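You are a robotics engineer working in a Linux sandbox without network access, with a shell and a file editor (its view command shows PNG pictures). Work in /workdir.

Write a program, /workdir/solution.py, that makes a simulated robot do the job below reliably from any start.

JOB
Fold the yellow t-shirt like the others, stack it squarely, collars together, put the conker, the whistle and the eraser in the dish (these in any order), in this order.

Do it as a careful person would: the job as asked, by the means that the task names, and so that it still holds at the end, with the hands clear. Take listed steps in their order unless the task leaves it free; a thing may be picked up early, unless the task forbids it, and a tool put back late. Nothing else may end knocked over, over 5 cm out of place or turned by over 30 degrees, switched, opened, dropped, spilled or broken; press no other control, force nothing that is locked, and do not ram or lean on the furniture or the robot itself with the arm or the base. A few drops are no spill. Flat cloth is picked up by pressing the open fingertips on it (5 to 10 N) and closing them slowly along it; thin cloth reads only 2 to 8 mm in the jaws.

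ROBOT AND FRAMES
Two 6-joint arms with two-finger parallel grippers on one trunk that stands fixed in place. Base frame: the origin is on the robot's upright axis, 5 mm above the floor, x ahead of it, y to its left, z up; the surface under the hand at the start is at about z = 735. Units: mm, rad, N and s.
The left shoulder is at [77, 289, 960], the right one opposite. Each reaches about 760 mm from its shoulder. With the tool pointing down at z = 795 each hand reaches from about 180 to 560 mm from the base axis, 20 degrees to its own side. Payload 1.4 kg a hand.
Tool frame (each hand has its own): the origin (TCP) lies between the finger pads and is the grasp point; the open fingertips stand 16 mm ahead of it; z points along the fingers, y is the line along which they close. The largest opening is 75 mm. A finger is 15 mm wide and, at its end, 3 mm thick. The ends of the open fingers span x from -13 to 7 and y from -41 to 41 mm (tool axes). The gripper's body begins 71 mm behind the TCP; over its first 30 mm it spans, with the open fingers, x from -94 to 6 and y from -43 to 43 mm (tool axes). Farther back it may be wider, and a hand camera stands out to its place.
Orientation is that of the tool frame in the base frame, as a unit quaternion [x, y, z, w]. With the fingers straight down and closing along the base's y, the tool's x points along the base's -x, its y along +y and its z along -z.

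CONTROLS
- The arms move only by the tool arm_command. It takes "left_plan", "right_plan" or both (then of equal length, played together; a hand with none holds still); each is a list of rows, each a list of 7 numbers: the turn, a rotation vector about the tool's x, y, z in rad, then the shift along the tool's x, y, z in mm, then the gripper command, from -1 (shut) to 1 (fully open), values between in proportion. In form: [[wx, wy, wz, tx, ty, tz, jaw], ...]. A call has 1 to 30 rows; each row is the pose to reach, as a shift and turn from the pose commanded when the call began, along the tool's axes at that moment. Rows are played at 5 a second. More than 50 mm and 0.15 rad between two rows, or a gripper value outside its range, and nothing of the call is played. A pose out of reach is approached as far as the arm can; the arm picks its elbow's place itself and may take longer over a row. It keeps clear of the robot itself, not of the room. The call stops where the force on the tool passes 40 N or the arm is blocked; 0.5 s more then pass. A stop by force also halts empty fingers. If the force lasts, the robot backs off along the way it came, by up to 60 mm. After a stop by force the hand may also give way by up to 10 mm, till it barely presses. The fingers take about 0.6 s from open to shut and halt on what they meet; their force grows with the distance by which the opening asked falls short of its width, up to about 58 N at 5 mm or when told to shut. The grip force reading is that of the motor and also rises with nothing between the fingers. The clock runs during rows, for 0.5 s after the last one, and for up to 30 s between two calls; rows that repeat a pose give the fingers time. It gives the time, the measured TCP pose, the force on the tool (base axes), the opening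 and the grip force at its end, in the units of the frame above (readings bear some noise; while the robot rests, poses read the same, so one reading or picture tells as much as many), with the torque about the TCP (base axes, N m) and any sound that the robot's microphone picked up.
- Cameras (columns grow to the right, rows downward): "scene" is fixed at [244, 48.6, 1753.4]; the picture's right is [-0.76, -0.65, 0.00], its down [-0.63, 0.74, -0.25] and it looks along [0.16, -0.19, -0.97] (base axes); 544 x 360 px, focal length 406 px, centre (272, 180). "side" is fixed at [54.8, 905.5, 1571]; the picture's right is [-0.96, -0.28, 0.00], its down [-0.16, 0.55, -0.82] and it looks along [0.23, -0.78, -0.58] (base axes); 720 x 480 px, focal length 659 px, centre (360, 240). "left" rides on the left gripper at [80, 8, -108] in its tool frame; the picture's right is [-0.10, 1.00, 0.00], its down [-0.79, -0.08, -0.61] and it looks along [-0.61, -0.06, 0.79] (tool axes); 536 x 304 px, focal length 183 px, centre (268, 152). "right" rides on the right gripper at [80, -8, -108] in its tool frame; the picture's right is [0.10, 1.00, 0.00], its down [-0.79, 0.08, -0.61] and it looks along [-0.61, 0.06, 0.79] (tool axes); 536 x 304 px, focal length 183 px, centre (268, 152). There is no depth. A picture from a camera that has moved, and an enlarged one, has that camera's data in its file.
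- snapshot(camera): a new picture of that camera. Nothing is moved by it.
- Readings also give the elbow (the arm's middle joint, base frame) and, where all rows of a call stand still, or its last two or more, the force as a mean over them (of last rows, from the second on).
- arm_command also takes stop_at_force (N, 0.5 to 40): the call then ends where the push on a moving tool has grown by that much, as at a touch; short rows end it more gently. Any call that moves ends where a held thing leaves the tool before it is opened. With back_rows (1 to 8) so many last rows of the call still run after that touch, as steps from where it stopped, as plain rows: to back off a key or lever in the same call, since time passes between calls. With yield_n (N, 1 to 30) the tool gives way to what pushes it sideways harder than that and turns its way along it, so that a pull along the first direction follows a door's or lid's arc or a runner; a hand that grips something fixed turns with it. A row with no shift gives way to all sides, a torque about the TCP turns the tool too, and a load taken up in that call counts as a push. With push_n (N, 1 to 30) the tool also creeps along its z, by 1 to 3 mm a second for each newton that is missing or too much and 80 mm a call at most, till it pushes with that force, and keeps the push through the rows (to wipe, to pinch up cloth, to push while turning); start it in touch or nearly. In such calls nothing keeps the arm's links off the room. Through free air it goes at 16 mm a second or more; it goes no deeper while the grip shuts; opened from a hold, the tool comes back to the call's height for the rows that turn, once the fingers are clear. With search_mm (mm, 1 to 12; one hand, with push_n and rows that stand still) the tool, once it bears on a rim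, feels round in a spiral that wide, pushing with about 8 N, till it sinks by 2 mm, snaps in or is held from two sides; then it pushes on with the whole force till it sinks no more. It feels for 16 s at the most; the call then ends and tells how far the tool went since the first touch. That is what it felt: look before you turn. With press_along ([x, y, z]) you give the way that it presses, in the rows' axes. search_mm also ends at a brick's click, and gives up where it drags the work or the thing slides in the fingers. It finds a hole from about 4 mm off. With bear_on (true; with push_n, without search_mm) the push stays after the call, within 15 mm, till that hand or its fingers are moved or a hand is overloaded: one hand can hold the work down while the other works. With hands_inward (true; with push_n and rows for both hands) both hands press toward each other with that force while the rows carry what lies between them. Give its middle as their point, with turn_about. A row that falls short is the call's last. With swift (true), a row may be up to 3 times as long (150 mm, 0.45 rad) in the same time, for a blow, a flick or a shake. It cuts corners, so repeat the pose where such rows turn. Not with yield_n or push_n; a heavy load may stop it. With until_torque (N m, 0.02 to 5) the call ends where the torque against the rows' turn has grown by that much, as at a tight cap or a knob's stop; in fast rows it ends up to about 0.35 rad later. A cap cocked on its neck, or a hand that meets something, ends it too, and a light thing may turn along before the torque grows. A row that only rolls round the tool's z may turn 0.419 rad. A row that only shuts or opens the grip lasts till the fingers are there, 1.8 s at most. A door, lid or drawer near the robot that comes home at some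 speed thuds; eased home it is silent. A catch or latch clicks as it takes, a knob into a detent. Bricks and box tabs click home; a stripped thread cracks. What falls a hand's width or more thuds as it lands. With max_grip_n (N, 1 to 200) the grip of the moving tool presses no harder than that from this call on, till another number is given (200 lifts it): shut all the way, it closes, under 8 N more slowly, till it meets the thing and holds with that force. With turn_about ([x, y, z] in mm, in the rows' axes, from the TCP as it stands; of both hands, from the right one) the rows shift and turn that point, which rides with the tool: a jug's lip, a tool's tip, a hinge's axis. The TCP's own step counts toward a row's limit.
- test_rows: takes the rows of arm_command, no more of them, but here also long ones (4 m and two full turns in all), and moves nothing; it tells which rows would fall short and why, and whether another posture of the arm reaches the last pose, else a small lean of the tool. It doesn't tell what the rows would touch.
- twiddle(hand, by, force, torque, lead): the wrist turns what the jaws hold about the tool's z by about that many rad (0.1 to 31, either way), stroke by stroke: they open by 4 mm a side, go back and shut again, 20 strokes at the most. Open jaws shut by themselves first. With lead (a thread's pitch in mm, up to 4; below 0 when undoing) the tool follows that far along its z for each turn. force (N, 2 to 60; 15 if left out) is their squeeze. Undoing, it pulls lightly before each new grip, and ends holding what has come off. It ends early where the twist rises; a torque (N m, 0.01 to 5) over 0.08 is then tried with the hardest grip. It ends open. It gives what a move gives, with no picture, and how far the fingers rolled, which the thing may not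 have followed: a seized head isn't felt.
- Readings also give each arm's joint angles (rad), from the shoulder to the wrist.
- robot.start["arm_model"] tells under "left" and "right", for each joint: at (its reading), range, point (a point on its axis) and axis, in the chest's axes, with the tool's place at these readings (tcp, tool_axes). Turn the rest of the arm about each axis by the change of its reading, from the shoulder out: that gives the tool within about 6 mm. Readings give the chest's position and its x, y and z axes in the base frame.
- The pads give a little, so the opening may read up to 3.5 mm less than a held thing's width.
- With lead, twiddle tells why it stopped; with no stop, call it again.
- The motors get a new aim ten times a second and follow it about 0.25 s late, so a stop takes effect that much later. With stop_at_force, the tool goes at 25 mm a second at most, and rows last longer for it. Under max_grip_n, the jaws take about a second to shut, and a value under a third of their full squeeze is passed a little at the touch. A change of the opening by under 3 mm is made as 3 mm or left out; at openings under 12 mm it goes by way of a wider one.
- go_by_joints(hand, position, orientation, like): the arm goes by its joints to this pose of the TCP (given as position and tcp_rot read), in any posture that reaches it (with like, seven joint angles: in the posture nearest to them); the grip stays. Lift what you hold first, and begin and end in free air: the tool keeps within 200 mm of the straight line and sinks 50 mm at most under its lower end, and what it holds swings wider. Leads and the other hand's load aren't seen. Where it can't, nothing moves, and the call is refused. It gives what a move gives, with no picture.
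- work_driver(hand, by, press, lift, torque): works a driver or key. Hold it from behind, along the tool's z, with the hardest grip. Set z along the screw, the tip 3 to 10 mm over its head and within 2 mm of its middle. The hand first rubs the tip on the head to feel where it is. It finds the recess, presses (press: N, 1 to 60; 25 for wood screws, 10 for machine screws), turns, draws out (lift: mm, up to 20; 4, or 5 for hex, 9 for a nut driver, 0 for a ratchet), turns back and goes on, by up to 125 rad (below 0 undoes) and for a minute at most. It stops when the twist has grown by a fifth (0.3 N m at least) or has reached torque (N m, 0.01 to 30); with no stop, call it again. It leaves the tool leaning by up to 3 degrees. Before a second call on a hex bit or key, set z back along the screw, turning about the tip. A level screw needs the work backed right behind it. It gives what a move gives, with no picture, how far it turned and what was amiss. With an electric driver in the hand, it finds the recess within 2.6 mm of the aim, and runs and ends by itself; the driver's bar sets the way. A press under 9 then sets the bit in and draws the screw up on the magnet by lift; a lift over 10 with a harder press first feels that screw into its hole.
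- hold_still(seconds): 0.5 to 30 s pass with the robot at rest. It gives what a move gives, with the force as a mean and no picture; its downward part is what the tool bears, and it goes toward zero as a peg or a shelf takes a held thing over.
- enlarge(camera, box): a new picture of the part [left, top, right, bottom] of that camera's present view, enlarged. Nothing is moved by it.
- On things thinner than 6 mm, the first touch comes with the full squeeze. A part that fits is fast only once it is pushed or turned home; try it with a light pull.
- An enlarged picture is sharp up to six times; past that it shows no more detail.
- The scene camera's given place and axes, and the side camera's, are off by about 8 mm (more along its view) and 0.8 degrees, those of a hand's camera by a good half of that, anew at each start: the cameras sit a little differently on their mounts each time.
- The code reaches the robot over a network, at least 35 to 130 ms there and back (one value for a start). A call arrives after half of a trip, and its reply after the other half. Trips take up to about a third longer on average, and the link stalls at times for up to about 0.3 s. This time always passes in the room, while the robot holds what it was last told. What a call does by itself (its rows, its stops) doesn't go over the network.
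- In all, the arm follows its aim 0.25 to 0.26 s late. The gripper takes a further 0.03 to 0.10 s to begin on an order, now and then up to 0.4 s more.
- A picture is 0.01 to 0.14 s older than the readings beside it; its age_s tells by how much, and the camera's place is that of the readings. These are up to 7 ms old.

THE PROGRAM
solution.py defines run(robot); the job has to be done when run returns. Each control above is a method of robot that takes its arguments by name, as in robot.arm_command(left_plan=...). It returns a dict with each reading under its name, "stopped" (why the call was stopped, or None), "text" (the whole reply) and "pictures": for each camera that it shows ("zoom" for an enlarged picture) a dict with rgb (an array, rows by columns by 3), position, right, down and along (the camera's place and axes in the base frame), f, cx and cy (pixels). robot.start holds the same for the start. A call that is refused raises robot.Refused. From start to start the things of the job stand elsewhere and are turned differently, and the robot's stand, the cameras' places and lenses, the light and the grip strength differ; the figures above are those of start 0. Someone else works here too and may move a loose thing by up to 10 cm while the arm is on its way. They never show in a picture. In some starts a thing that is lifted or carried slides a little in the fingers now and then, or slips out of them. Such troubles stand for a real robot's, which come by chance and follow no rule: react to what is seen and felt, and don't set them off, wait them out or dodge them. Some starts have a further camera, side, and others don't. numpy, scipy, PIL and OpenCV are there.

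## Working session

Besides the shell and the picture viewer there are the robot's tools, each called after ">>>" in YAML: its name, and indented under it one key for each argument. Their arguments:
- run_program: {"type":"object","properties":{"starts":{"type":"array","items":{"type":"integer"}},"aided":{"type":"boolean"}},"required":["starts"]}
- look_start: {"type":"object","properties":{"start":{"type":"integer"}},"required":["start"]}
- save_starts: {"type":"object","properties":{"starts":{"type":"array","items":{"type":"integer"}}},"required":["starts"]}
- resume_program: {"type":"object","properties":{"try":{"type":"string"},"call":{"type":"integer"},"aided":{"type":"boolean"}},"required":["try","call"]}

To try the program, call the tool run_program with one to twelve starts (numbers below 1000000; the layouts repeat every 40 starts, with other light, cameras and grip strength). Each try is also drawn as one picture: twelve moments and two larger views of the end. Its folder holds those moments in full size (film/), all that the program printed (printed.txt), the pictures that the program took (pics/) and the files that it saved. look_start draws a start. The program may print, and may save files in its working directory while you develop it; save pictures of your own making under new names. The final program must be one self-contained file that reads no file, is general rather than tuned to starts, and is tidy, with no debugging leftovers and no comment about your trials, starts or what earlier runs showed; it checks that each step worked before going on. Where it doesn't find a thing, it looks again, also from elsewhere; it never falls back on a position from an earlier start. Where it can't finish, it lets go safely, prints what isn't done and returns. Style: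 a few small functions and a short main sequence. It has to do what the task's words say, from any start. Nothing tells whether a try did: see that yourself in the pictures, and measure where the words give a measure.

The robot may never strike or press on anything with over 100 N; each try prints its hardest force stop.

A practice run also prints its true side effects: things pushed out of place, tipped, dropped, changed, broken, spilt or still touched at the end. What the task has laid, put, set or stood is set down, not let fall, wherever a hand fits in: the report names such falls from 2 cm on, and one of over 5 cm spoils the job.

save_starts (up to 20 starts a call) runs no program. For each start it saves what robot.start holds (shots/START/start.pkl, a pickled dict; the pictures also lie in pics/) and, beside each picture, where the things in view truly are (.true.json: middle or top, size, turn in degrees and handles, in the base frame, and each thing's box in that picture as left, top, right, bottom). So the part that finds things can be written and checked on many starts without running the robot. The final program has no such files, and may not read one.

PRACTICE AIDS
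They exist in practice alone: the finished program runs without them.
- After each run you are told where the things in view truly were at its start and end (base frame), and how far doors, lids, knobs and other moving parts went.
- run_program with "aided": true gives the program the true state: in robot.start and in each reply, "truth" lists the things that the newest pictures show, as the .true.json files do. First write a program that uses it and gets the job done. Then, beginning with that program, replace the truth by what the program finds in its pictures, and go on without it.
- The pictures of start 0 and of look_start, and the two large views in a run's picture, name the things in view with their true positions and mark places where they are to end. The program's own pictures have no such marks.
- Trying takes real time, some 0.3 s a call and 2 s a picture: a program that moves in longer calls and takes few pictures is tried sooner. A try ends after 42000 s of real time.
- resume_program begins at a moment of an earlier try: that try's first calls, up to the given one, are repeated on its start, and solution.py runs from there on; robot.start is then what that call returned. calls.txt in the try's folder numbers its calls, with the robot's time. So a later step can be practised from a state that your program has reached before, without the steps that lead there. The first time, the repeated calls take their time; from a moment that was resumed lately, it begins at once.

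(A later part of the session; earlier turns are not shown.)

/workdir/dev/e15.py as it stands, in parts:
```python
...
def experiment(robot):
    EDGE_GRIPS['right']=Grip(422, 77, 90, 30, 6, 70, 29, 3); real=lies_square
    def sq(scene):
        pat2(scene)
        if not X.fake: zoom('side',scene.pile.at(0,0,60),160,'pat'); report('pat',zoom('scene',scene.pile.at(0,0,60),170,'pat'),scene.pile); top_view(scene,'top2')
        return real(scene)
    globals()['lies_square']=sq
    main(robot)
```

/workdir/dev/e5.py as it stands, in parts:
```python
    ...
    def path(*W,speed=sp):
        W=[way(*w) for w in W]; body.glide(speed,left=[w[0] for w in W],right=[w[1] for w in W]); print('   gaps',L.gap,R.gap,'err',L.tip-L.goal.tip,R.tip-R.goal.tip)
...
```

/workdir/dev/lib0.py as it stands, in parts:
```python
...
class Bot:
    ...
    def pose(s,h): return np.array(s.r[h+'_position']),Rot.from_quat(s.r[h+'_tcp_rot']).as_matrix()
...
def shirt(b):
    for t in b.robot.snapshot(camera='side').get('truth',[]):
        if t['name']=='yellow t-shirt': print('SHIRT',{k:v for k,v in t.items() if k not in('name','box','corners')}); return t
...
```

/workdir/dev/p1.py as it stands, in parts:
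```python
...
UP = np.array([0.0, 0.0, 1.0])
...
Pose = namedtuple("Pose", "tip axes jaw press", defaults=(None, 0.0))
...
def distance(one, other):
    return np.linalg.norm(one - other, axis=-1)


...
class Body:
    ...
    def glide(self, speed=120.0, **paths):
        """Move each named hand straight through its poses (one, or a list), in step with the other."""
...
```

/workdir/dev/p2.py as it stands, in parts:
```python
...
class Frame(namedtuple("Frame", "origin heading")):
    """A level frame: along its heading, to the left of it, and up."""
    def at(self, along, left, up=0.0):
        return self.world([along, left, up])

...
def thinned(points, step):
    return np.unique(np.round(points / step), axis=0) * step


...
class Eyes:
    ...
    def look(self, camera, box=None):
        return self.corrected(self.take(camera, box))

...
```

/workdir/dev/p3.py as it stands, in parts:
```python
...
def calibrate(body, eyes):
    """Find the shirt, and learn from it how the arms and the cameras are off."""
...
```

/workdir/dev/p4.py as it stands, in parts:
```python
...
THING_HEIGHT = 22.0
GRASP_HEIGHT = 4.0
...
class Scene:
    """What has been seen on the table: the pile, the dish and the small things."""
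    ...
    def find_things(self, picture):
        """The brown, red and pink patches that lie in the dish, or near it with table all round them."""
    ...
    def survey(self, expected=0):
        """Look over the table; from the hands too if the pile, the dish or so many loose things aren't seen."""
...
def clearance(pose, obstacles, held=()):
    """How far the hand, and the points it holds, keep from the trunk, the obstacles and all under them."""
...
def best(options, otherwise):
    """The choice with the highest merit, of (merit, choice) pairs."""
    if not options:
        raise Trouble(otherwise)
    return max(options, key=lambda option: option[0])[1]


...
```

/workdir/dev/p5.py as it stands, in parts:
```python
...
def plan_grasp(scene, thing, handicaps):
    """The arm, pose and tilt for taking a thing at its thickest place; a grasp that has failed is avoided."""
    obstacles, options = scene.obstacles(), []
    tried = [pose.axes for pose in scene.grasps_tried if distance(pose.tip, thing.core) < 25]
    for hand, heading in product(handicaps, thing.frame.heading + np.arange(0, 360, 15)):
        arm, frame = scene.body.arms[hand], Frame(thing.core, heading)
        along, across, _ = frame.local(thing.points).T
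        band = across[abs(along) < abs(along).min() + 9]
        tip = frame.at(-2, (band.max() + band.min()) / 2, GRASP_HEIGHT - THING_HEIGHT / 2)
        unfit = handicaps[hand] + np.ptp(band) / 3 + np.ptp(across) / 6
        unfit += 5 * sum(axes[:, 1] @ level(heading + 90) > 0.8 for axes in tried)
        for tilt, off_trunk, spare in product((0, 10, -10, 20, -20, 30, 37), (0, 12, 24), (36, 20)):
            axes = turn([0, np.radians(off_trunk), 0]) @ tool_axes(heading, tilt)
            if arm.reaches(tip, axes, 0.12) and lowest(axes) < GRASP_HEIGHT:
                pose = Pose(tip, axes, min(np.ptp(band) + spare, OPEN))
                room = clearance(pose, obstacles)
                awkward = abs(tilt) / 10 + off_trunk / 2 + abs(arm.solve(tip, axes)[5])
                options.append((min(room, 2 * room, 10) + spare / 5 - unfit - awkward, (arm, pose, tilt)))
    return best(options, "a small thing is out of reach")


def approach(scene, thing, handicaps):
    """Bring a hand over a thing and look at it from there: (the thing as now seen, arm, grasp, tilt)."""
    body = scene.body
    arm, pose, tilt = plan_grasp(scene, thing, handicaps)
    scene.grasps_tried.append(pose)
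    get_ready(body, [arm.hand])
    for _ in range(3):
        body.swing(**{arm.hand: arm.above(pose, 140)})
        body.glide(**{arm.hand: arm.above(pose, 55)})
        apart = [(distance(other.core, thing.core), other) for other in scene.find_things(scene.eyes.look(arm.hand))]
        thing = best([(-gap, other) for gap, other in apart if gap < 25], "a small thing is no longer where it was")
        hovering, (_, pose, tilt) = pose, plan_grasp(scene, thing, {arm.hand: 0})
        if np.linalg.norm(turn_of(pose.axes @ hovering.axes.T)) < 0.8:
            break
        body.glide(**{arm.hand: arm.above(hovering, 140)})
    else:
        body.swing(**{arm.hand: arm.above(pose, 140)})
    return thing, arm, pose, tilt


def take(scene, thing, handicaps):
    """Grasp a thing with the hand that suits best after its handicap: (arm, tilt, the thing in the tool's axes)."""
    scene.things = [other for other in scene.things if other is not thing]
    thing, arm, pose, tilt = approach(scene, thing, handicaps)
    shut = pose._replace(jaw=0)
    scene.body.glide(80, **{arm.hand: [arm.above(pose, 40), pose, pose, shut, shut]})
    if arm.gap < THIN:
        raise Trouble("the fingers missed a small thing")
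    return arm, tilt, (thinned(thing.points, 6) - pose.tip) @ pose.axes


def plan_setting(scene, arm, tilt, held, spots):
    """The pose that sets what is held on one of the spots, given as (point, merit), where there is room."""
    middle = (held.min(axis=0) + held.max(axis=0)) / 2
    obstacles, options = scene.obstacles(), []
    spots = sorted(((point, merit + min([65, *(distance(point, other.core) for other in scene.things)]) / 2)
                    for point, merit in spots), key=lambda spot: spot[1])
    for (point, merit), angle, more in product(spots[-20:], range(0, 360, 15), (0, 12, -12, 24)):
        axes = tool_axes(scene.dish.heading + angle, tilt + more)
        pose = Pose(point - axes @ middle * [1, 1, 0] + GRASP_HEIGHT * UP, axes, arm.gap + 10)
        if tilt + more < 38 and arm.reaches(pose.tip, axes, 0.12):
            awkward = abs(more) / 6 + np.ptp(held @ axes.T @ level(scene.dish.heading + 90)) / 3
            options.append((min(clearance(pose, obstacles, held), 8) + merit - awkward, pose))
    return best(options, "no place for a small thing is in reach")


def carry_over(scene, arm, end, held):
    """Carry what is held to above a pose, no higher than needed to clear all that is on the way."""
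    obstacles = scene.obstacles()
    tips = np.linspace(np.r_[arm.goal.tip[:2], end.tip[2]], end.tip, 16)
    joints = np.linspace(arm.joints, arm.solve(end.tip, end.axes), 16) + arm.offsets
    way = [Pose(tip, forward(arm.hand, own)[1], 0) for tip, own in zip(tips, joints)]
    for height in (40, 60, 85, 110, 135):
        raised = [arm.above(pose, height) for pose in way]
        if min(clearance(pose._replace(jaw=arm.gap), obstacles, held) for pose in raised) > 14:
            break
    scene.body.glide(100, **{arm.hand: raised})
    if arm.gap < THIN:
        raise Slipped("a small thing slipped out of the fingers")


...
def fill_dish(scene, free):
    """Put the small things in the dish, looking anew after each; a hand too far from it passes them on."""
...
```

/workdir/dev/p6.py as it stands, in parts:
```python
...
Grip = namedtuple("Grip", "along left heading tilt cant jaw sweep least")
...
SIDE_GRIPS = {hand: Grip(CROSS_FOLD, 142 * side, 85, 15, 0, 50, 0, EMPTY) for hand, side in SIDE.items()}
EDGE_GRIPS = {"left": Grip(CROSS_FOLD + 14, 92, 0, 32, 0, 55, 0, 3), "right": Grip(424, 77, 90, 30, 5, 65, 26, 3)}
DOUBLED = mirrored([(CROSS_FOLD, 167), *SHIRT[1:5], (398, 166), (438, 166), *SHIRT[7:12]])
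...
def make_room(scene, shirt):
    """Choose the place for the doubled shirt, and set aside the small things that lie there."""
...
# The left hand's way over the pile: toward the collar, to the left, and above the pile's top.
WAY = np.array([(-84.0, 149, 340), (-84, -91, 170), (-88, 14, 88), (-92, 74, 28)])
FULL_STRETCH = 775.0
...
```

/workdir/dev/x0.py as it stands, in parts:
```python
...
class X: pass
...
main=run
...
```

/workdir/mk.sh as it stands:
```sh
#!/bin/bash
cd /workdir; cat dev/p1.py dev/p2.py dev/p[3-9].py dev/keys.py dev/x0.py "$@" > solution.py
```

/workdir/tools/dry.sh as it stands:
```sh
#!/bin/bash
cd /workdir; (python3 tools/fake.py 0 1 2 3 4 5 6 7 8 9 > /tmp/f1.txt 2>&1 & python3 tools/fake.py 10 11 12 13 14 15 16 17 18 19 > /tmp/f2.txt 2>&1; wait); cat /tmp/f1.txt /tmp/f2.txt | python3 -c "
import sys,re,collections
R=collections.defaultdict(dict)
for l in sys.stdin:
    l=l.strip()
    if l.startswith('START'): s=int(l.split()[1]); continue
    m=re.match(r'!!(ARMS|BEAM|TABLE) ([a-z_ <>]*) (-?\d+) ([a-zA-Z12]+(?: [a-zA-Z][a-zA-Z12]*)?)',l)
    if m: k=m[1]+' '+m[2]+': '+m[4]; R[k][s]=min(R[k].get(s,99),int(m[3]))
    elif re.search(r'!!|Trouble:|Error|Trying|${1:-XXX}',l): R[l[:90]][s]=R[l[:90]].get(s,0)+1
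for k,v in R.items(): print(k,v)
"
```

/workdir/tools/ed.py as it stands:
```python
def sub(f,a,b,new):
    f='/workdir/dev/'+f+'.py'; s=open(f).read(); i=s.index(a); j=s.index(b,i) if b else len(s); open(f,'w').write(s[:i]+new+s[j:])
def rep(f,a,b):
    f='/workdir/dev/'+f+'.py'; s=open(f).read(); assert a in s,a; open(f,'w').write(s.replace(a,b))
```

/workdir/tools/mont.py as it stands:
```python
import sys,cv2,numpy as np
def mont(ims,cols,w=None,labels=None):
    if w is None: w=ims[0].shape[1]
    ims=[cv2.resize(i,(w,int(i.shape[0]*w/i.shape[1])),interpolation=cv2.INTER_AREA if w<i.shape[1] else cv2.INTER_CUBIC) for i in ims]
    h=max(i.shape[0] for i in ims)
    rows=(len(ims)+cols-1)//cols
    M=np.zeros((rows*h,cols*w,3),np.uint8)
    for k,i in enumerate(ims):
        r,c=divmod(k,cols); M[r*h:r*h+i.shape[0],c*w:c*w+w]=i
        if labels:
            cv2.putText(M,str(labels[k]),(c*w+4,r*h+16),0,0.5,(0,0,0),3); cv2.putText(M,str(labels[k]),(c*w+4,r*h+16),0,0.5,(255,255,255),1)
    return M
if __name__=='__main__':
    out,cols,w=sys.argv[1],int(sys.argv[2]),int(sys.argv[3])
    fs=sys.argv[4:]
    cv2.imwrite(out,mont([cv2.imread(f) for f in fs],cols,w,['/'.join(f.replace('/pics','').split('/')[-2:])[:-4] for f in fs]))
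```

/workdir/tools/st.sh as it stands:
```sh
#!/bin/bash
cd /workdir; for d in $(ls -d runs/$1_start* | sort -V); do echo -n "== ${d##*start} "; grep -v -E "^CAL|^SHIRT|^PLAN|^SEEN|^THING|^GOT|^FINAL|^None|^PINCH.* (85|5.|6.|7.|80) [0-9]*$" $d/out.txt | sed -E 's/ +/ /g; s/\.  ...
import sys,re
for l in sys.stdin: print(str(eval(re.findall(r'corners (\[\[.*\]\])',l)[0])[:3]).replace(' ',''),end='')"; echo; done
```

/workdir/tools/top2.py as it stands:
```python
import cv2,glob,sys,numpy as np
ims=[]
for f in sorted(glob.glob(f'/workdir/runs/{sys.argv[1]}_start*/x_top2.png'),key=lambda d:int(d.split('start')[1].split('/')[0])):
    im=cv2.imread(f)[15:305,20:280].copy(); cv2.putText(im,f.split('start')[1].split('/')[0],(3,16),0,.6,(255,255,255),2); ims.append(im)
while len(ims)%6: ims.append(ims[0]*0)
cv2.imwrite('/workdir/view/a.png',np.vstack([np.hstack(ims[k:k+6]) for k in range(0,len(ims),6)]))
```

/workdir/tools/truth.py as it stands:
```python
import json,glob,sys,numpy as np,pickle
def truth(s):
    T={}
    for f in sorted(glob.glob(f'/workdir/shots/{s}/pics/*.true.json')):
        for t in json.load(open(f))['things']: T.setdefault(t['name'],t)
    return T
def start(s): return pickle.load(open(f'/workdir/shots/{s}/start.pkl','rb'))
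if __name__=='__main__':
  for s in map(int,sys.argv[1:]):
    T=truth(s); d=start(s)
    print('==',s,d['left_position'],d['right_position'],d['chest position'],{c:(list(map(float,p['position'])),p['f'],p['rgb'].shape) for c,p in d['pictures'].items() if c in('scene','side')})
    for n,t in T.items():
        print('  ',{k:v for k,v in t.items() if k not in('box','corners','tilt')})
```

>>> run_program:
  starts: [124,127,137,160,162,163,165,166,168,171,173,176]
  aided: true

```text
start 124: the program ran to its end; ended at 361 s after 194 calls; force stops 0; side effects: none; picture: runs/024_start124/film.png
truly, at the start (base frame, mm): yellow t-shirt middle [546.0, 333.0, 741.0], its own corners (two of the hem, then the upper outer ends) [[325.0, 514.0, 740.0], [304.0, 182.0, 741.0], [645.0, 74.0, 741.0], [677.0, 578.0, 741.0]], the middle of its top edge [748.0, 320.0, 740.0], 100% lying open; conker middle [417.0, 73.0, 750.0], turned -129.0 degrees; finds dish top [341.0, -154.0, 742.0], turned -88.0 degrees; whistle middle [371.0, -31.0, 747.0], turned -123.0 degrees; eraser middle [297.0, -43.0, 746.0], turned -108.0 degrees; dish middle [341.0, -154.0, 752.0], turned -88.0 degrees; folded green t-shirt middle [574.0, -101.0, 790.0], turned -92.0 degrees; folded white t-shirt middle [577.0, -109.0, 769.0], turned -91.0 degrees; folded blue t-shirt middle [583.0, -105.0, 748.0], turned -94.0 degrees
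truly, at the end (base frame, mm): yellow t-shirt middle [565.0, -109.0, 812.0], its own corners (two of the hem, then the upper outer ends) [[661.0, -87.0, 802.0], [664.0, -133.0, 802.0], [607.0, -66.0, 802.0], [575.0, -150.0, 810.0]], the middle of its top edge [675.0, -100.0, 806.0], 28% lying open; conker middle [331.0, -125.0, 754.0], turned -140.0 degrees; finds dish top [335.0, -156.0, 742.0], turned -89.0 degrees; whistle middle [356.0, -178.0, 751.0], turned 129.0 degrees; eraser middle [305.0, -172.0, 753.0], turned -60.0 degrees

start 127: the program ran to its end; ended at 305 s after 165 calls; force stops 0; side effects: none; picture: runs/024_start127/film.png
truly, at the start (base frame, mm): yellow t-shirt middle [592.0, 191.0, 734.0], its own corners (two of the hem, then the upper outer ends) [[381.0, 383.0, 734.0], [342.0, 53.0, 734.0], [676.0, -73.0, 735.0], [735.0, 428.0, 735.0]], the middle of its top edge [793.0, 167.0, 734.0], 100% lying open; conker middle [335.0, -158.0, 744.0], turned 176.0 degrees; finds dish top [379.0, -309.0, 736.0], turned -93.0 degrees; whistle middle [349.0, -57.0, 741.0], turned -10.0 degrees; eraser middle [424.0, -48.0, 740.0], turned -29.0 degrees; dish middle [379.0, -309.0, 746.0], turned -93.0 degrees; folded green t-shirt middle [582.0, -209.0, 784.0], turned -91.0 degrees; folded white t-shirt middle [588.0, -214.0, 763.0], turned -90.0 degrees; folded blue t-shirt middle [592.0, -210.0, 742.0], turned -92.0 degrees
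truly, at the end (base frame, mm): yellow t-shirt middle [567.0, -215.0, 807.0], its own corners (two of the hem, then the upper outer ends) [[674.0, -162.0, 796.0], [670.0, -247.0, 796.0], [589.0, -156.0, 795.0], [589.0, -259.0, 804.0]], the middle of its top edge [666.0, -218.0, 805.0], 26% lying open; conker middle [376.0, -275.0, 748.0], turned -62.0 degrees; finds dish top [379.0, -309.0, 736.0], turned -93.0 degrees; whistle middle [390.0, -323.0, 745.0], turned -97.0 degrees; eraser middle [355.0, -328.0, 744.0], turned -93.0 degrees

start 137: the program ran to its end; ended at 316 s after 173 calls; force stops 0; side effects: none; picture: runs/024_start137/film.png
truly, at the start (base frame, mm): yellow t-shirt middle [526.0, 224.0, 734.0], its own corners (two of the hem, then the upper outer ends) [[321.0, 422.0, 733.0], [272.0, 93.0, 734.0], [603.0, -43.0, 734.0], [676.0, 457.0, 734.0]], the middle of its top edge [727.0, 194.0, 733.0], 100% lying open; conker middle [272.0, -166.0, 743.0], turned 15.0 degrees; finds dish top [291.0, -278.0, 735.0], turned -97.0 degrees; whistle middle [270.0, 17.0, 740.0], turned -132.0 degrees; eraser middle [419.0, 24.0, 739.0], turned -77.0 degrees; dish middle [291.0, -278.0, 745.0], turned -97.0 degrees; folded green t-shirt middle [511.0, -208.0, 783.0], turned -89.0 degrees; folded white t-shirt middle [517.0, -210.0, 762.0], turned -88.0 degrees; folded blue t-shirt middle [522.0, -206.0, 741.0], turned -91.0 degrees
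truly, at the end (base frame, mm): yellow t-shirt middle [503.0, -211.0, 807.0], its own corners (two of the hem, then the upper outer ends) [[599.0, -195.0, 795.0], [593.0, -207.0, 795.0], [536.0, -147.0, 795.0], [518.0, -258.0, 803.0]], the middle of its top edge [612.0, -211.0, 799.0], 25% lying open; conker middle [294.0, -246.0, 747.0], turned -170.0 degrees; finds dish top [290.0, -278.0, 735.0], turned -97.0 degrees; whistle middle [269.0, -297.0, 744.0], turned -88.0 degrees; eraser middle [306.0, -303.0, 743.0], turned 115.0 degrees

start 160: the program ran to its end; ended at 315 s after 166 calls; force stops 0; side effects: none; picture: runs/024_start160/film.png
truly, at the start (base frame, mm): yellow t-shirt middle [524.0, 205.0, 746.0], its own corners (two of the hem, then the upper outer ends) [[325.0, 410.0, 745.0], [266.0, 82.0, 746.0], [592.0, -64.0, 747.0], [681.0, 433.0, 747.0]], the middle of its top edge [723.0, 169.0, 745.0], 100% lying open; conker middle [267.0, -93.0, 756.0], turned 78.0 degrees; finds dish top [281.0, -281.0, 748.0], turned -96.0 degrees; whistle middle [352.0, -82.0, 753.0], turned 168.0 degrees; eraser middle [427.0, -71.0, 752.0], turned -39.0 degrees; dish middle [281.0, -281.0, 758.0], turned -96.0 degrees; folded green t-shirt middle [486.0, -241.0, 796.0], turned -100.0 degrees; folded white t-shirt middle [488.0, -251.0, 774.0], turned -99.0 degrees; folded blue t-shirt middle [494.0, -248.0, 754.0], turned -102.0 degrees
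truly, at the end (base frame, mm): yellow t-shirt middle [477.0, -242.0, 817.0], its own corners (two of the hem, then the upper outer ends) [[595.0, -193.0, 808.0], [584.0, -287.0, 807.0], [506.0, -189.0, 807.0], [489.0, -282.0, 816.0]], the middle of its top edge [578.0, -264.0, 815.0], 27% lying open; conker middle [282.0, -253.0, 760.0], turned 83.0 degrees; finds dish top [281.0, -281.0, 748.0], turned -96.0 degrees; whistle middle [293.0, -305.0, 757.0], turned -101.0 degrees; eraser middle [258.0, -313.0, 756.0], turned 68.0 degrees

start 162: the program ran to its end; ended at 308 s after 168 calls; force stops 0; side effects: none; picture: runs/024_start162/film.png
truly, at the start (base frame, mm): yellow t-shirt middle [587.0, 276.0, 742.0], its own corners (two of the hem, then the upper outer ends) [[360.0, 449.0, 741.0], [350.0, 116.0, 742.0], [693.0, 21.0, 742.0], [709.0, 524.0, 742.0]], the middle of its top edge [790.0, 270.0, 741.0], 100% lying open; conker middle [434.0, -116.0, 752.0], turned -83.0 degrees; finds dish top [423.0, -271.0, 744.0], turned -88.0 degrees; whistle middle [368.0, -9.0, 749.0], turned -33.0 degrees; eraser middle [437.0, -16.0, 748.0], turned 12.0 degrees; dish middle [423.0, -271.0, 754.0], turned -88.0 degrees
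truly, at the end (base frame, mm): yellow t-shirt middle [635.0, -210.0, 814.0], its own corners (two of the hem, then the upper outer ends) [[738.0, -188.0, 804.0], [732.0, -205.0, 804.0], [670.0, -142.0, 803.0], [654.0, -261.0, 812.0]], the middle of its top edge [739.0, -213.0, 811.0], 25% lying open; conker middle [421.0, -238.0, 756.0], turned -86.0 degrees; finds dish top [422.0, -273.0, 744.0], turned -88.0 degrees; whistle middle [397.0, -295.0, 753.0], turned -60.0 degrees; eraser middle [439.0, -296.0, 752.0], turned 92.0 degrees

start 163: the program ran to its end; ended at 310 s after 167 calls; force stops 0; side effects: none; picture: runs/024_start163/film.png
truly, at the start (base frame, mm): yellow t-shirt middle [546.0, 248.0, 736.0], its own corners (two of the hem, then the upper outer ends) [[324.0, 427.0, 735.0], [305.0, 95.0, 736.0], [647.0, -10.0, 736.0], [675.0, 494.0, 736.0]], the middle of its top edge [749.0, 237.0, 735.0], 100% lying open; conker middle [379.0, -108.0, 745.0], turned 124.0 degrees; finds dish top [390.0, -218.0, 737.0], turned -94.0 degrees; whistle middle [331.0, -36.0, 742.0], turned -136.0 degrees; eraser middle [412.0, -39.0, 741.0], turned 18.0 degrees; dish middle [390.0, -218.0, 747.0], turned -94.0 degrees; folded green t-shirt middle [595.0, -153.0, 785.0], turned -86.0 degrees; folded white t-shirt middle [601.0, -156.0, 764.0], turned -85.0 degrees; folded blue t-shirt middle [606.0, -152.0, 743.0], turned -87.0 degrees
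truly, at the end (base frame, mm): yellow t-shirt middle [583.0, -159.0, 808.0], its own corners (two of the hem, then the upper outer ends) [[671.0, -142.0, 797.0], [694.0, -185.0, 797.0], [617.0, -101.0, 797.0], [595.0, -206.0, 806.0]], the middle of its top edge [688.0, -155.0, 804.0], 26% lying open; conker middle [387.0, -185.0, 749.0], turned -87.0 degrees; finds dish top [390.0, -218.0, 737.0], turned -94.0 degrees; whistle middle [402.0, -236.0, 746.0], turned -65.0 degrees; eraser middle [364.0, -238.0, 745.0], turned 101.0 degrees

start 165: the program ran to its end; ended at 333 s after 173 calls; force stops 0; side effects: none; picture: runs/024_start165/film.png
truly, at the start (base frame, mm): yellow t-shirt middle [576.0, 228.0, 738.0], its own corners (two of the hem, then the upper outer ends) [[353.0, 407.0, 738.0], [336.0, 74.0, 738.0], [677.0, -30.0, 739.0], [703.0, 474.0, 739.0]], the middle of its top edge [778.0, 218.0, 738.0], 100% lying open; conker middle [433.0, -119.0, 748.0], turned -101.0 degrees; finds dish top [390.0, -280.0, 740.0], turned -103.0 degrees; whistle middle [353.0, -150.0, 745.0], turned 149.0 degrees; eraser middle [390.0, -10.0, 744.0], turned 122.0 degrees; dish middle [390.0, -280.0, 750.0], turned -103.0 degrees; folded green t-shirt middle [604.0, -220.0, 788.0], turned -87.0 degrees
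truly, at the end (base frame, mm): yellow t-shirt middle [594.0, -229.0, 810.0], its own corners (two of the hem, then the upper outer ends) [[698.0, -202.0, 800.0], [709.0, -243.0, 802.0], [610.0, -166.0, 799.0], [627.0, -266.0, 807.0]], the middle of its top edge [697.0, -228.0, 809.0], 25% lying open; conker middle [392.0, -248.0, 752.0], turned -68.0 degrees; finds dish top [390.0, -280.0, 740.0], turned -103.0 degrees; whistle middle [362.0, -288.0, 749.0], turned -75.0 degrees; eraser middle [402.0, -305.0, 748.0], turned 79.0 degrees

start 166: the program ran to its end; ended at 513 s after 252 calls; force stops 0; side effects: none; picture: runs/024_start166/film.png
truly, at the start (base frame, mm): yellow t-shirt middle [518.0, 432.0, 740.0], its own corners (two of the hem, then the upper outer ends) [[278.0, 587.0, 739.0], [295.0, 254.0, 740.0], [645.0, 186.0, 740.0], [620.0, 690.0, 740.0]], the middle of its top edge [720.0, 443.0, 739.0], 100% lying open; conker middle [421.0, 157.0, 749.0], turned -109.0 degrees; finds dish top [386.0, -63.0, 741.0], turned -81.0 degrees; whistle middle [494.0, 158.0, 746.0], turned 3.0 degrees; eraser middle [293.0, 208.0, 745.0], turned -80.0 degrees; dish middle [386.0, -63.0, 751.0], turned -81.0 degrees; folded green t-shirt middle [595.0, -19.0, 789.0], turned -85.0 degrees; folded white t-shirt middle [599.0, -26.0, 768.0], turned -84.0 degrees; folded blue t-shirt middle [604.0, -21.0, 747.0], turned -86.0 degrees
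truly, at the end (base frame, mm): yellow t-shirt middle [572.0, -21.0, 814.0], its own corners (two of the hem, then the upper outer ends) [[666.0, 1.0, 804.0], [659.0, -6.0, 801.0], [578.0, 43.0, 801.0], [598.0, -60.0, 811.0]], the middle of its top edge [683.0, -8.0, 811.0], 25% lying open; conker middle [368.0, -93.0, 753.0], turned -105.0 degrees; finds dish top [347.0, -122.0, 741.0], turned -119.0 degrees; whistle middle [356.0, -139.0, 750.0], turned -90.0 degrees; eraser middle [324.0, -122.0, 749.0], turned -148.0 degrees

start 168: the program ran to its end; ended at 300 s after 165 calls; force stops 0; side effects: none; picture: runs/024_start168/film.png
truly, at the start (base frame, mm): yellow t-shirt middle [506.0, 297.0, 734.0], its own corners (two of the hem, then the upper outer ends) [[271.0, 458.0, 734.0], [278.0, 126.0, 735.0], [626.0, 47.0, 735.0], [616.0, 551.0, 735.0]], the middle of its top edge [709.0, 301.0, 734.0], 100% lying open; conker middle [394.0, -104.0, 744.0], turned -7.0 degrees; finds dish top [362.0, -211.0, 736.0], turned -80.0 degrees; whistle middle [317.0, 35.0, 741.0], turned 61.0 degrees; eraser middle [389.0, 41.0, 740.0], turned 10.0 degrees; dish middle [362.0, -211.0, 746.0], turned -80.0 degrees; folded green t-shirt middle [575.0, -96.0, 784.0], turned -80.0 degrees; folded white t-shirt middle [581.0, -98.0, 763.0], turned -79.0 degrees; folded blue t-shirt middle [586.0, -93.0, 742.0], turned -81.0 degrees
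truly, at the end (base frame, mm): yellow t-shirt middle [574.0, -97.0, 806.0], its own corners (two of the hem, then the upper outer ends) [[664.0, -52.0, 804.0], [693.0, -117.0, 795.0], [606.0, -43.0, 795.0], [600.0, -137.0, 808.0]], the middle of its top edge [672.0, -71.0, 814.0], 27% lying open; conker middle [356.0, -181.0, 748.0], turned 20.0 degrees; finds dish top [362.0, -211.0, 736.0], turned -80.0 degrees; whistle middle [338.0, -237.0, 745.0], turned -54.0 degrees; eraser middle [382.0, -232.0, 744.0], turned -65.0 degrees

start 171: the program ran to its end; ended at 359 s after 195 calls; force stops 0; side effects: none; picture: runs/024_start171/film.png
truly, at the start (base frame, mm): yellow t-shirt middle [494.0, 306.0, 736.0], its own corners (two of the hem, then the upper outer ends) [[255.0, 461.0, 735.0], [271.0, 128.0, 736.0], [621.0, 59.0, 736.0], [597.0, 564.0, 736.0]], the middle of its top edge [697.0, 316.0, 735.0], 100% lying open; conker middle [271.0, -15.0, 745.0], turned 19.0 degrees; finds dish top [335.0, -154.0, 737.0], turned -178.0 degrees; whistle middle [467.0, 4.0, 742.0], turned -75.0 degrees; eraser middle [339.0, 48.0, 741.0], turned -11.0 degrees; dish middle [335.0, -154.0, 747.0], turned -178.0 degrees; folded green t-shirt middle [557.0, -155.0, 785.0], turned -82.0 degrees; folded white t-shirt middle [564.0, -159.0, 764.0], turned -81.0 degrees; folded blue t-shirt middle [567.0, -154.0, 743.0], turned -83.0 degrees
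truly, at the end (base frame, mm): yellow t-shirt middle [543.0, -161.0, 808.0], its own corners (two of the hem, then the upper outer ends) [[633.0, -108.0, 797.0], [645.0, -162.0, 797.0], [585.0, -101.0, 797.0], [555.0, -210.0, 804.0]], the middle of its top edge [644.0, -142.0, 799.0], 26% lying open; conker middle [366.0, -158.0, 749.0], turned 172.0 degrees; finds dish top [335.0, -154.0, 737.0], turned -178.0 degrees; whistle middle [310.0, -182.0, 746.0], turned 35.0 degrees; eraser middle [315.0, -141.0, 745.0], turned 168.0 degrees

start 173: the program ran to its end; ended at 310 s after 173 calls; force stops 0; side effects: none; picture: runs/024_start173/film.png
truly, at the start (base frame, mm): yellow t-shirt middle [549.0, 273.0, 740.0], its own corners (two of the hem, then the upper outer ends) [[334.0, 461.0, 740.0], [303.0, 130.0, 740.0], [639.0, 11.0, 741.0], [687.0, 513.0, 741.0]], the middle of its top edge [751.0, 254.0, 740.0], 100% lying open; conker middle [364.0, -81.0, 750.0], turned -176.0 degrees; finds dish top [359.0, -269.0, 742.0], turned -95.0 degrees; whistle middle [432.0, -43.0, 747.0], turned 1.0 degrees; eraser middle [344.0, -14.0, 746.0], turned -15.0 degrees; dish middle [359.0, -269.0, 752.0], turned -95.0 degrees; folded green t-shirt middle [567.0, -204.0, 790.0], turned -92.0 degrees; folded white t-shirt middle [573.0, -211.0, 769.0], turned -91.0 degrees; folded blue t-shirt middle [576.0, -207.0, 748.0], turned -94.0 degrees
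truly, at the end (base frame, mm): yellow t-shirt middle [557.0, -210.0, 812.0], its own corners (two of the hem, then the upper outer ends) [[648.0, -180.0, 802.0], [652.0, -223.0, 802.0], [597.0, -159.0, 801.0], [580.0, -246.0, 810.0]], the middle of its top edge [662.0, -199.0, 804.0], 27% lying open; conker middle [357.0, -241.0, 754.0], turned 178.0 degrees; finds dish top [359.0, -271.0, 742.0], turned -94.0 degrees; whistle middle [373.0, -292.0, 751.0], turned 96.0 degrees; eraser middle [329.0, -290.0, 750.0], turned -109.0 degrees

start 176: the program ran to its end; ended at 298 s after 160 calls; force stops 0; side effects: none; picture: runs/024_start176/film.png
truly, at the start (base frame, mm): yellow t-shirt middle [536.0, 227.0, 742.0], its own corners (two of the hem, then the upper outer ends) [[341.0, 435.0, 741.0], [276.0, 108.0, 741.0], [599.0, -43.0, 742.0], [697.0, 452.0, 742.0]], the middle of its top edge [735.0, 187.0, 741.0], 100% lying open; conker middle [316.0, -184.0, 751.0], turned 138.0 degrees; finds dish top [324.0, -292.0, 743.0], turned -96.0 degrees; whistle middle [429.0, 4.0, 748.0], turned 15.0 degrees; eraser middle [329.0, -12.0, 747.0], turned -58.0 degrees; dish middle [324.0, -292.0, 753.0], turned -96.0 degrees; folded green t-shirt middle [557.0, -189.0, 791.0], turned -105.0 degrees; folded white t-shirt middle [558.0, -202.0, 770.0], turned -104.0 degrees; folded blue t-shirt middle [565.0, -199.0, 749.0], turned -106.0 degrees
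truly, at the end (base frame, mm): yellow t-shirt middle [549.0, -195.0, 814.0], its own corners (two of the hem, then the upper outer ends) [[652.0, -179.0, 803.0], [642.0, -227.0, 803.0], [577.0, -147.0, 803.0], [575.0, -236.0, 811.0]], the middle of its top edge [655.0, -222.0, 813.0], 27% lying open; conker middle [325.0, -261.0, 755.0], turned 165.0 degrees; finds dish top [323.0, -291.0, 743.0], turned -96.0 degrees; whistle middle [287.0, -301.0, 752.0], turned -58.0 degrees; eraser middle [333.0, -320.0, 751.0], turned -95.0 degrees
```

```bash
cd /workdir && for s in 166; do echo "== $s"; grep -v -E "^SHIRT|^PINCH|^HOLD" runs/024_start$s/out.txt | sed -E 's/ +/ /g' | cut -c1-100 | tr '\n' '|'; echo; done;  tools/st.sh 024 | sed 's/Trying again,as//g'; python3 tools/corn.py 024 | cut -c1-200 | head -12; python3 tools/top2.py 024; cat tools/top2.py | grep imwrite
```

```text
== 166
CAL [-12.3 1.7 4.1] 0.6 [-1.6 0.3 -0.9 3.1 -2.2 1.7] [-0.2 3.2 -4.6 5.4 -0.5 -7.3]|PLAN [500. 127.] -90 rS 613 block 3 places 6|THING l [285. 210.] 47 26 [ 3. -6.] h 86 0|GOT 19.2 [-0. 5. 2.]|THING l [413. 159.] 30 29 [ 2. -4.] h 42 0|GOT 31.1 [0. 2. 2.]|THING l [495. 163.] 50 26 [ 2. -4.] h -44 0|GOT 19.2 [ 1. -0. 1.]|SEEN shirt s 2.5 [216. -21.] 0|SEEN shirt l 3.0 [227. 1.] 0|SEEN half s 2.5 [331. 83.] -1|SEEN half l 2.5 [337. 81.] 1|FINAL [-118. -84.] [106. 94.] [224. 178.]|FINAL [-118. -83.] [105. 96.] [223. 179.]|Trying again, as a small thing is no longer where it was|THING r [386. 50.] 30 28 [22. -1.] h -19 37|GOT 0.0 [ 2. -1. 1.]|Trying again, as the fingers missed a small thing|THING l [326. 55.] 49 24 [ 1. -10.] h 55 10|GOT 19.6 [1. 2. 3.]|SEEN dish l 2.7 [11. -1.] -1|THING l [431. 16.] 53 24 [ 0. -5.] h -119 -20|GOT 19.2 [ 11. 1. -13.]|SEEN dish l 2.8 [ 50. -34.] -24|SEEN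 dish l 2.4 [15. -9.] -12|THING r [378. 57.] 31 28 [-3. -1.] h 53 20|GOT 31.1 [ 2. -1. 2.]|SEEN dish r 1.8 [-0. -2.] -1|
== 124 HOLD 3.3 2.6|Pl 6.3 0 32|HOLD 4.4 3.7| the fingers missed a small thing|top 99 top 94 [[422,162,-1],[432,-159,5],[373,-143,4]]
== 127 HOLD 3.5 3.3|Pl 7.3 0 32|Pr 3.7 87 31|HOLD 4.4 3.5|top 97 top 97 [[437,164,1],[429,-159,11],[394,-153,13]]
== 137 HOLD 3.3 3|Pl 5.9 0 32|Pr 5.2 87 31|HOLD 4.1 4.8|top 106 top 105 [[432,153,1],[415,-158,1],[391,-174,8]]
== 160 HOLD 3.5 3.2|Pl 5.2 0 32|Pr 4.5 87 31|HOLD 4.5 4.4|top 95 top 95 [[450,153,2],[446,-155,13],[420,-141,21]]
== 162 HOLD 3.5 3|Pl 4.4 0 32|Pr 3.7 87 31|WAY [149 -81]|HOLD 3.7 3.2|top 98 top 98 [[438,147,1],[415,-125,-38],[350,-149,-109]]
== 163 HOLD 3.2 2.9|Pl 5.8 0 32|Pr 5.8 87 31|HOLD 5.1 5.8|top 97 top 96 [[425,164,1],[415,-146,9],[398,-151,8]]
== 165 HOLD 3.3 3.3|Pl 7.4 0 32|Pr 4.4 87 31|WAY [149 -85]|HOLD 4.1 4.1|top 98 top 98 [[430,160,3],[419,-135,-13],[397,-156,-20]]
== 166 HOLD 3.5 2.8|Pl 8.4 0 32|Pr 5.6 86 34|HOLD 4.9 5.2| a small thing is no longer where it was| the fingers missed a small thing|top 102 top 103 [[435,165,-2],[425,-147,8],[395,-157,1]]
== 168 HOLD 3.4 2|Pl 6.2 0 32|Pr 4.3 86 34|HOLD 5.6 4.2|top 95 top 93 [[434,167,1],[410,-131,1],[376,-184,0]]
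== 171 HOLD 3.3 3.3|Pl 5.9 0 32|Pr 4.3 87 31|HOLD 4.6 4|top 98 top 98 [[437,165,2],[431,-159,10],[408,-132,6]]
== 173 HOLD 3.4 2.7|Pl 4.2 0 32|Pr 4.9 87 31|HOLD 3.6 4.8|top 97 top 95 [[429,158,1],[429,-161,-5],[353,-171,-77]]
== 176 HOLD 3.5 2.9|Pl 7 0 32|Pr 3.8 87 31|HOLD 3.2 3.5|top 99 top 100 [[437,154,-1],[413,-153,-1],[387,-166,-12]]
124 [[-109,-89,22],[99,-101,8],[85,88,12],[-100,83,8]] neck [101, 5] mid [-9, -8] top 32 0.28 FINAL [-109 -101] [122 90] [231 191]
127 [[-111,79,16],[-104,-87,8],[105,-86,10],[75,93,-2]] neck [84, -8] mid [-15, -6] top 32 0.26 FINAL [-115 -94] [106 97] [221 191]
137 [[-140,91,-8],[-153,-66,0],[52,-90,-4],[33,82,-2]] neck [52, -1] mid [-57, 1] top 26 0.25 FINAL [-108 -92] [114 94] [222 185]
160 [[-104,-91,24],[105,-94,16],[86,99,16],[-103,87,26]] neck [95, -7] mid [-9, -3] top 40 0.27 FINAL [-109 -94] [110 108] [219 201]
162 ?
163 [[-104,87,4],[-99,-86,6],[93,-98,-8],[89,74,0]] neck [93, -8] mid [-12, -5] top 24 0.26 FINAL [-111 -97] [106 93] [217 190]
165 ?
166 [[-109,81,20],[-100,-77,14],[93,-76,10],[78,88,22]] neck [89, 3] mid [-23, 0] top 46 0.25 FINAL [-118 -83] [105 96] [223 179]
168 ?
171 [[-111,82,12],[-110,-80,10],[94,-95,16],[82,72,20]] neck [88, 1] mid [-15, -4] top 32 0.26 FINAL [-118 -96] [106 94] [225 190]
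173 [[-108,79,14],[-101,-96,16],[104,-90,18],[81,91,20]] neck [95, 8] mid [-10, -6] top 36 0.27 FINAL [-114 -95] [112 98] [226 192]
176 [[-102,-92,10],[103,-97,2],[82,86,6],[-106,74,20]] neck [103, -7] mid [-6, -8] top 32 0.27 FINAL [-107 -98] [121 94] [228 192]
cv2.imwrite('/workdir/view/a.png',np.vstack([np.hstack(ims[k:k+6]) for k in range(0,len(ims),6)]))
```

View /workdir/view/a.png

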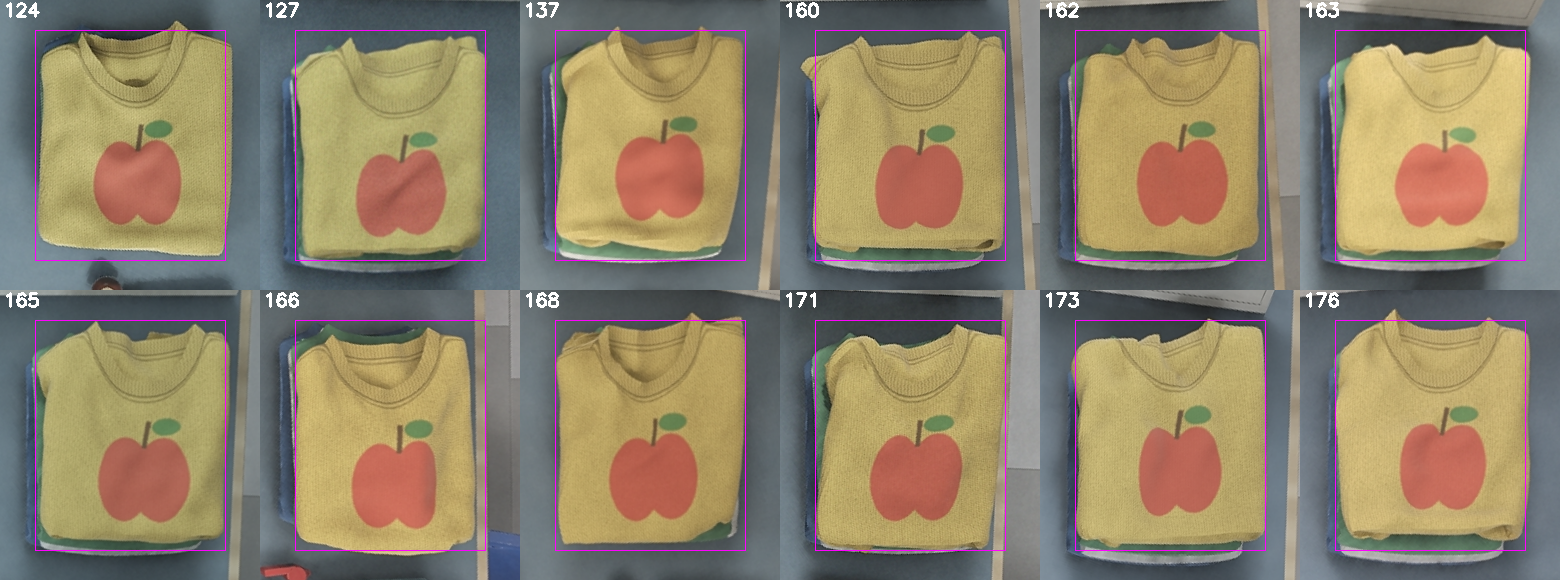

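View /workdir/runs/024_start166/film.png

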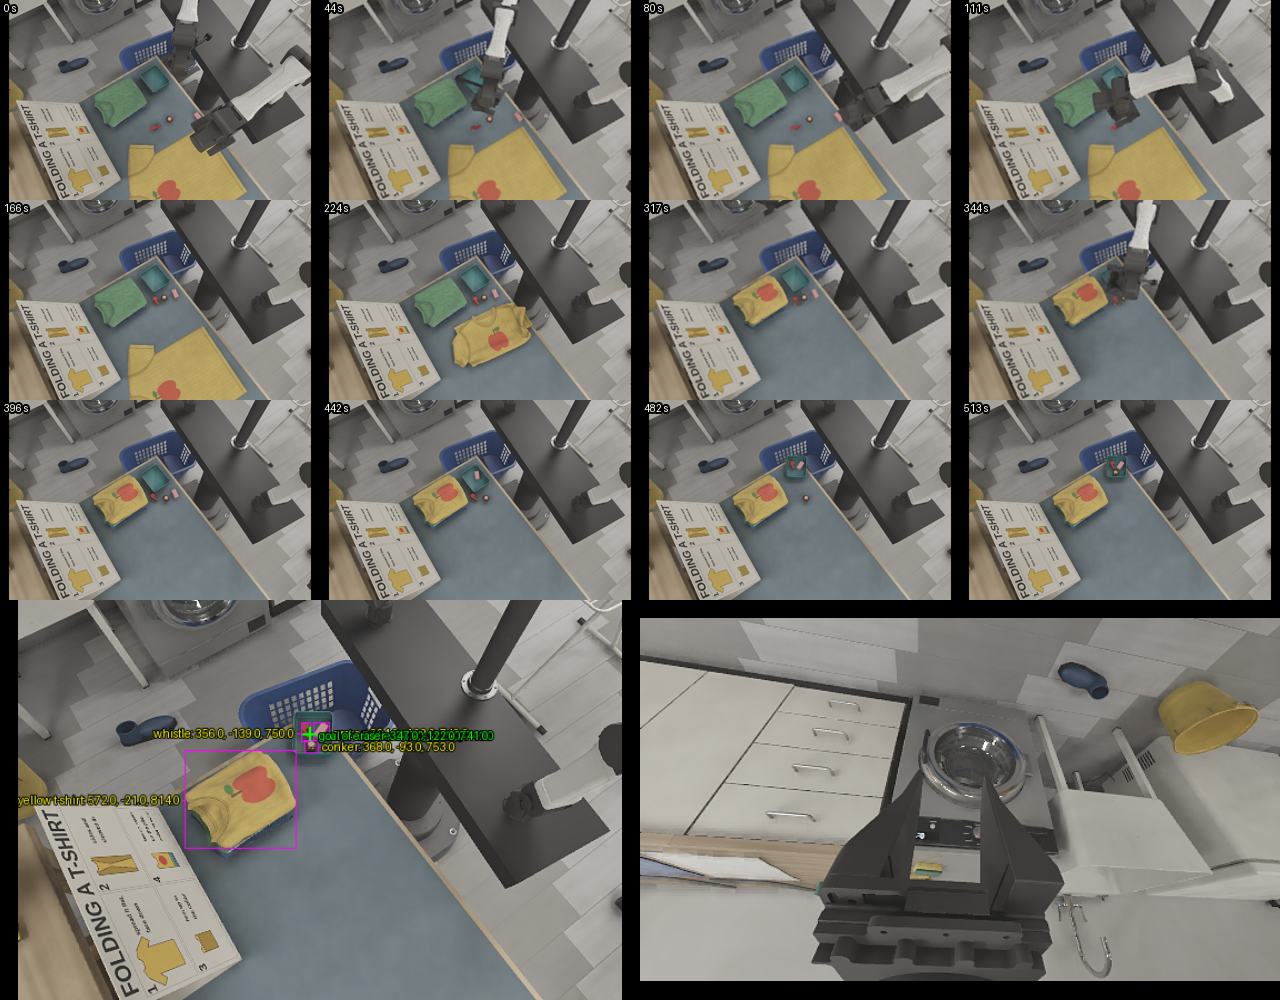

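```bash
cd /workdir && ls runs/024_start166/pics/*.png | tail -52 | sed 's/.*\///; s/.png//' | tr '\n' ' '; python3 tools/mont.py view/b.png 3 536 $(ls runs/024_start166/pics/*left.png | tail -8) runs/024_start166/x_g8_right.png
```

```text
141_left 142_right 147_left 148_right 151_zoom 154_zoom 156_zoom 172_zoom 173_zoom 174_scene 175_zoom 183_zoom 184_zoom 185_scene 186_zoom 187_scene 188_zoom 189_scene 190_scene 191_zoom 196_right 202_right 208_scene 209_scene 210_zoom 215_right 220_right 222_right 228_scene 229_scene 230_zoom 234_left 238_left 241_left 244_left 249_scene 250_scene 251_zoom 256_left 258_left 260_left 263_left 268_scene 269_scene 270_zoom 274_right 276_right 278_right 284_scene 285_scene 286_zoom 287_zoom 
```

View /workdir/view/b.png

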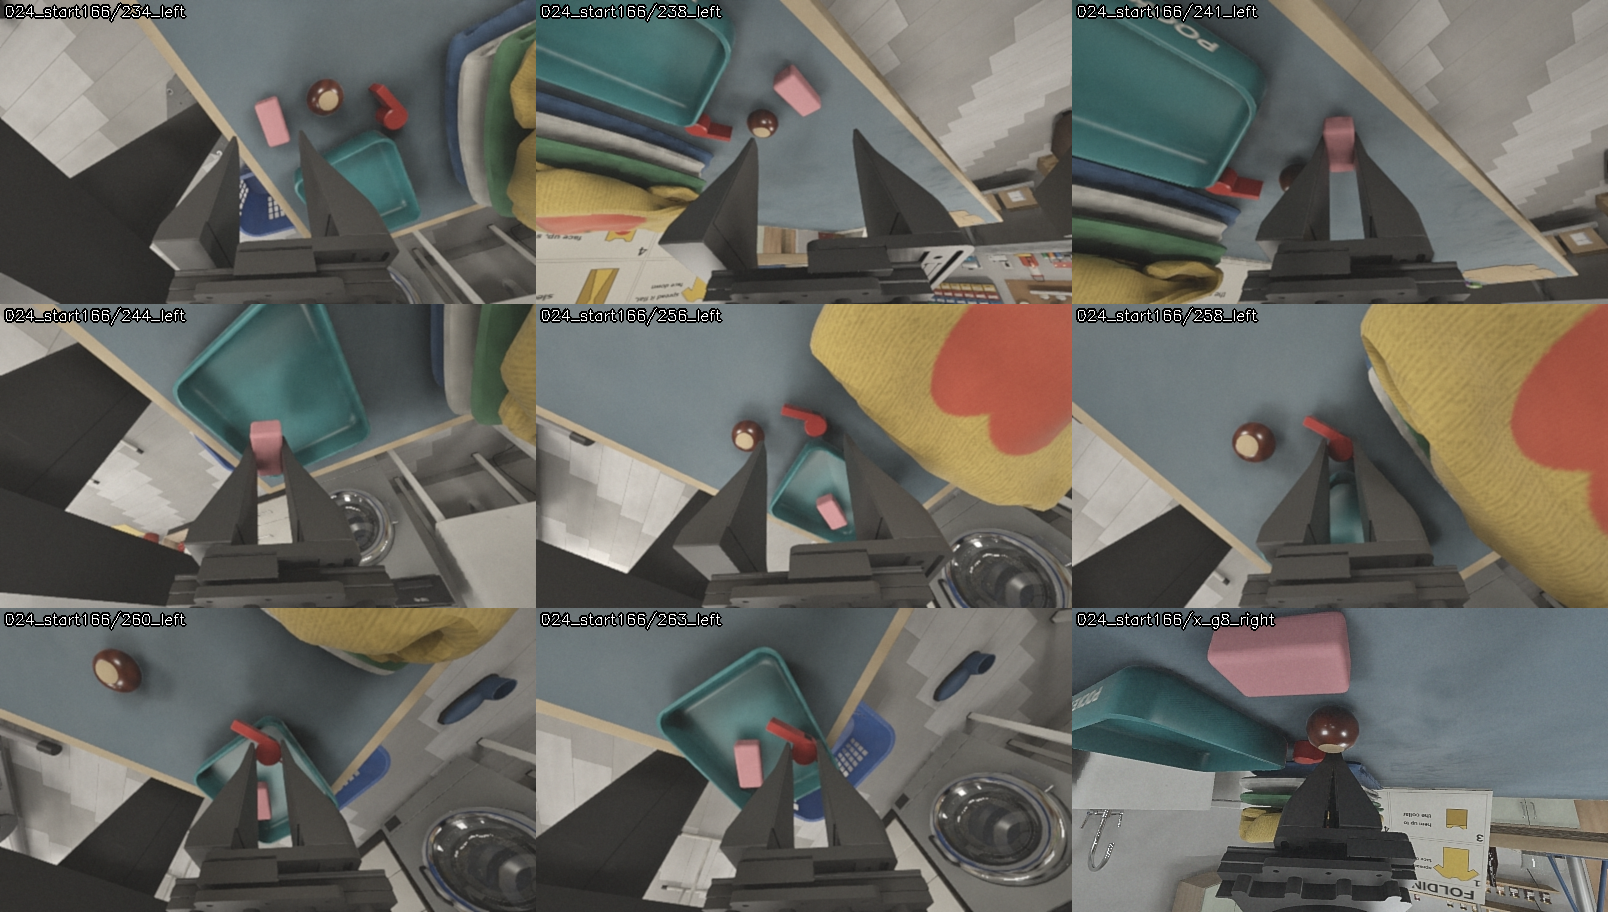

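```bash
cd /workdir && python3 - <<'E'
import sys; sys.path.insert(0,'tools')
from ed import *
rep('p6','Grip(424, 77, 90, 30, 5, 65, 26, 3)','Grip(422, 77, 90, 30, 6, 70, 29, 3)')
rep('p6','WAY = np.array([(-84.0, 149, 340), (-84, -91, 170), (-88, 14, 88), (-92, 74, 28)])','WAY = np.array([(-81.0, 150, 340), (-81, -90, 170), (-85, 15, 88), (-89, 75, 28)])')
rep('p5','''                room = clearance(pose, obstacles)
''','''                room = min(clearance(pose._replace(jaw=jaw), obstacles) for jaw in (pose.jaw, np.ptp(band)))
''')
rep('p5','''def approach(scene''','''def see_again(scene, thing, hand):
    """The thing as a hand sees it; as it was known, if from there it runs together with another."""
    apart = [(distance(other.points, thing.core).min(), other) for other in scene.find_things(scene.eyes.look(hand))]
    seen = best([(-gap, other) for gap, other in apart if gap < 15], "a small thing is no longer where it was")
    return thing if seen.length + seen.width > thing.length + thing.width + 35 else seen


def approach(scene''')
sub('p5','        apart = [(distance(other.core, thing.core), other)','        hovering, (_','''        thing = see_again(scene, thing, arm.hand)
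''')
rep('p5','''    return arm, tilt, (thinned(thing.points, 6) - pose.tip) @ pose.axes''','''    reached = arm.tip if distance(arm.tip, pose.tip) > 7 else pose.tip
    return arm, tilt, (thinned(thing.points, 6) - reached) @ pose.axes''')
rep('p5','pose = Pose(point - axes @ middle * [1, 1, 0] + GRASP_HEIGHT * UP, axes, arm.gap + 10)','pose = Pose(point + THING_HEIGHT / 2 * UP - axes @ middle, axes, arm.gap + 10)')
rep('p5','scene.body.glide(100, **{arm.hand: raised})','scene.body.glide(100, **{arm.hand: [raised[0], *raised]})')
E
grep -n "thinned" dev/p*.py
```

```text
dev/p2.py:44:def thinned(points, step):
dev/p2.py:307:    points = thinned(points[cKDTree(dots).query(points)[0] < 110], 3)
dev/p4.py:43:        return [blob._replace(points=thinned(blob.points, 4)) for blob in near
dev/p5.py:61:    return arm, tilt, (thinned(thing.points, 6) - reached) @ pose.axes
```

```bash
cd /workdir && python3 - <<'E'
import sys; sys.path.insert(0,'tools')
from ed import *
rep('p2','''    return np.unique(np.round(points / step), axis=0) * step''','''    cell = [step, step, 0.5]
    return np.unique(np.round(points / cell), axis=0) * cell''')
E
cat > dev/e10.py <<'E'

def experiment(robot):
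    if X.id in(166,126,179) or X.fake: return main(robot)
    scene=Scene(robot); shirt=calibrate(scene.body,scene.eyes); scene.height=shirt.origin[2]; scene.survey(3)
    d=make_room(scene,shirt); scene.pile_height+=44; fill_dish(scene,free=Frame(d.at(420,-40),d.heading))
E
./mk.sh dev/e10.py; tools/dry.sh "Not done"
```

```text
(no output)
```

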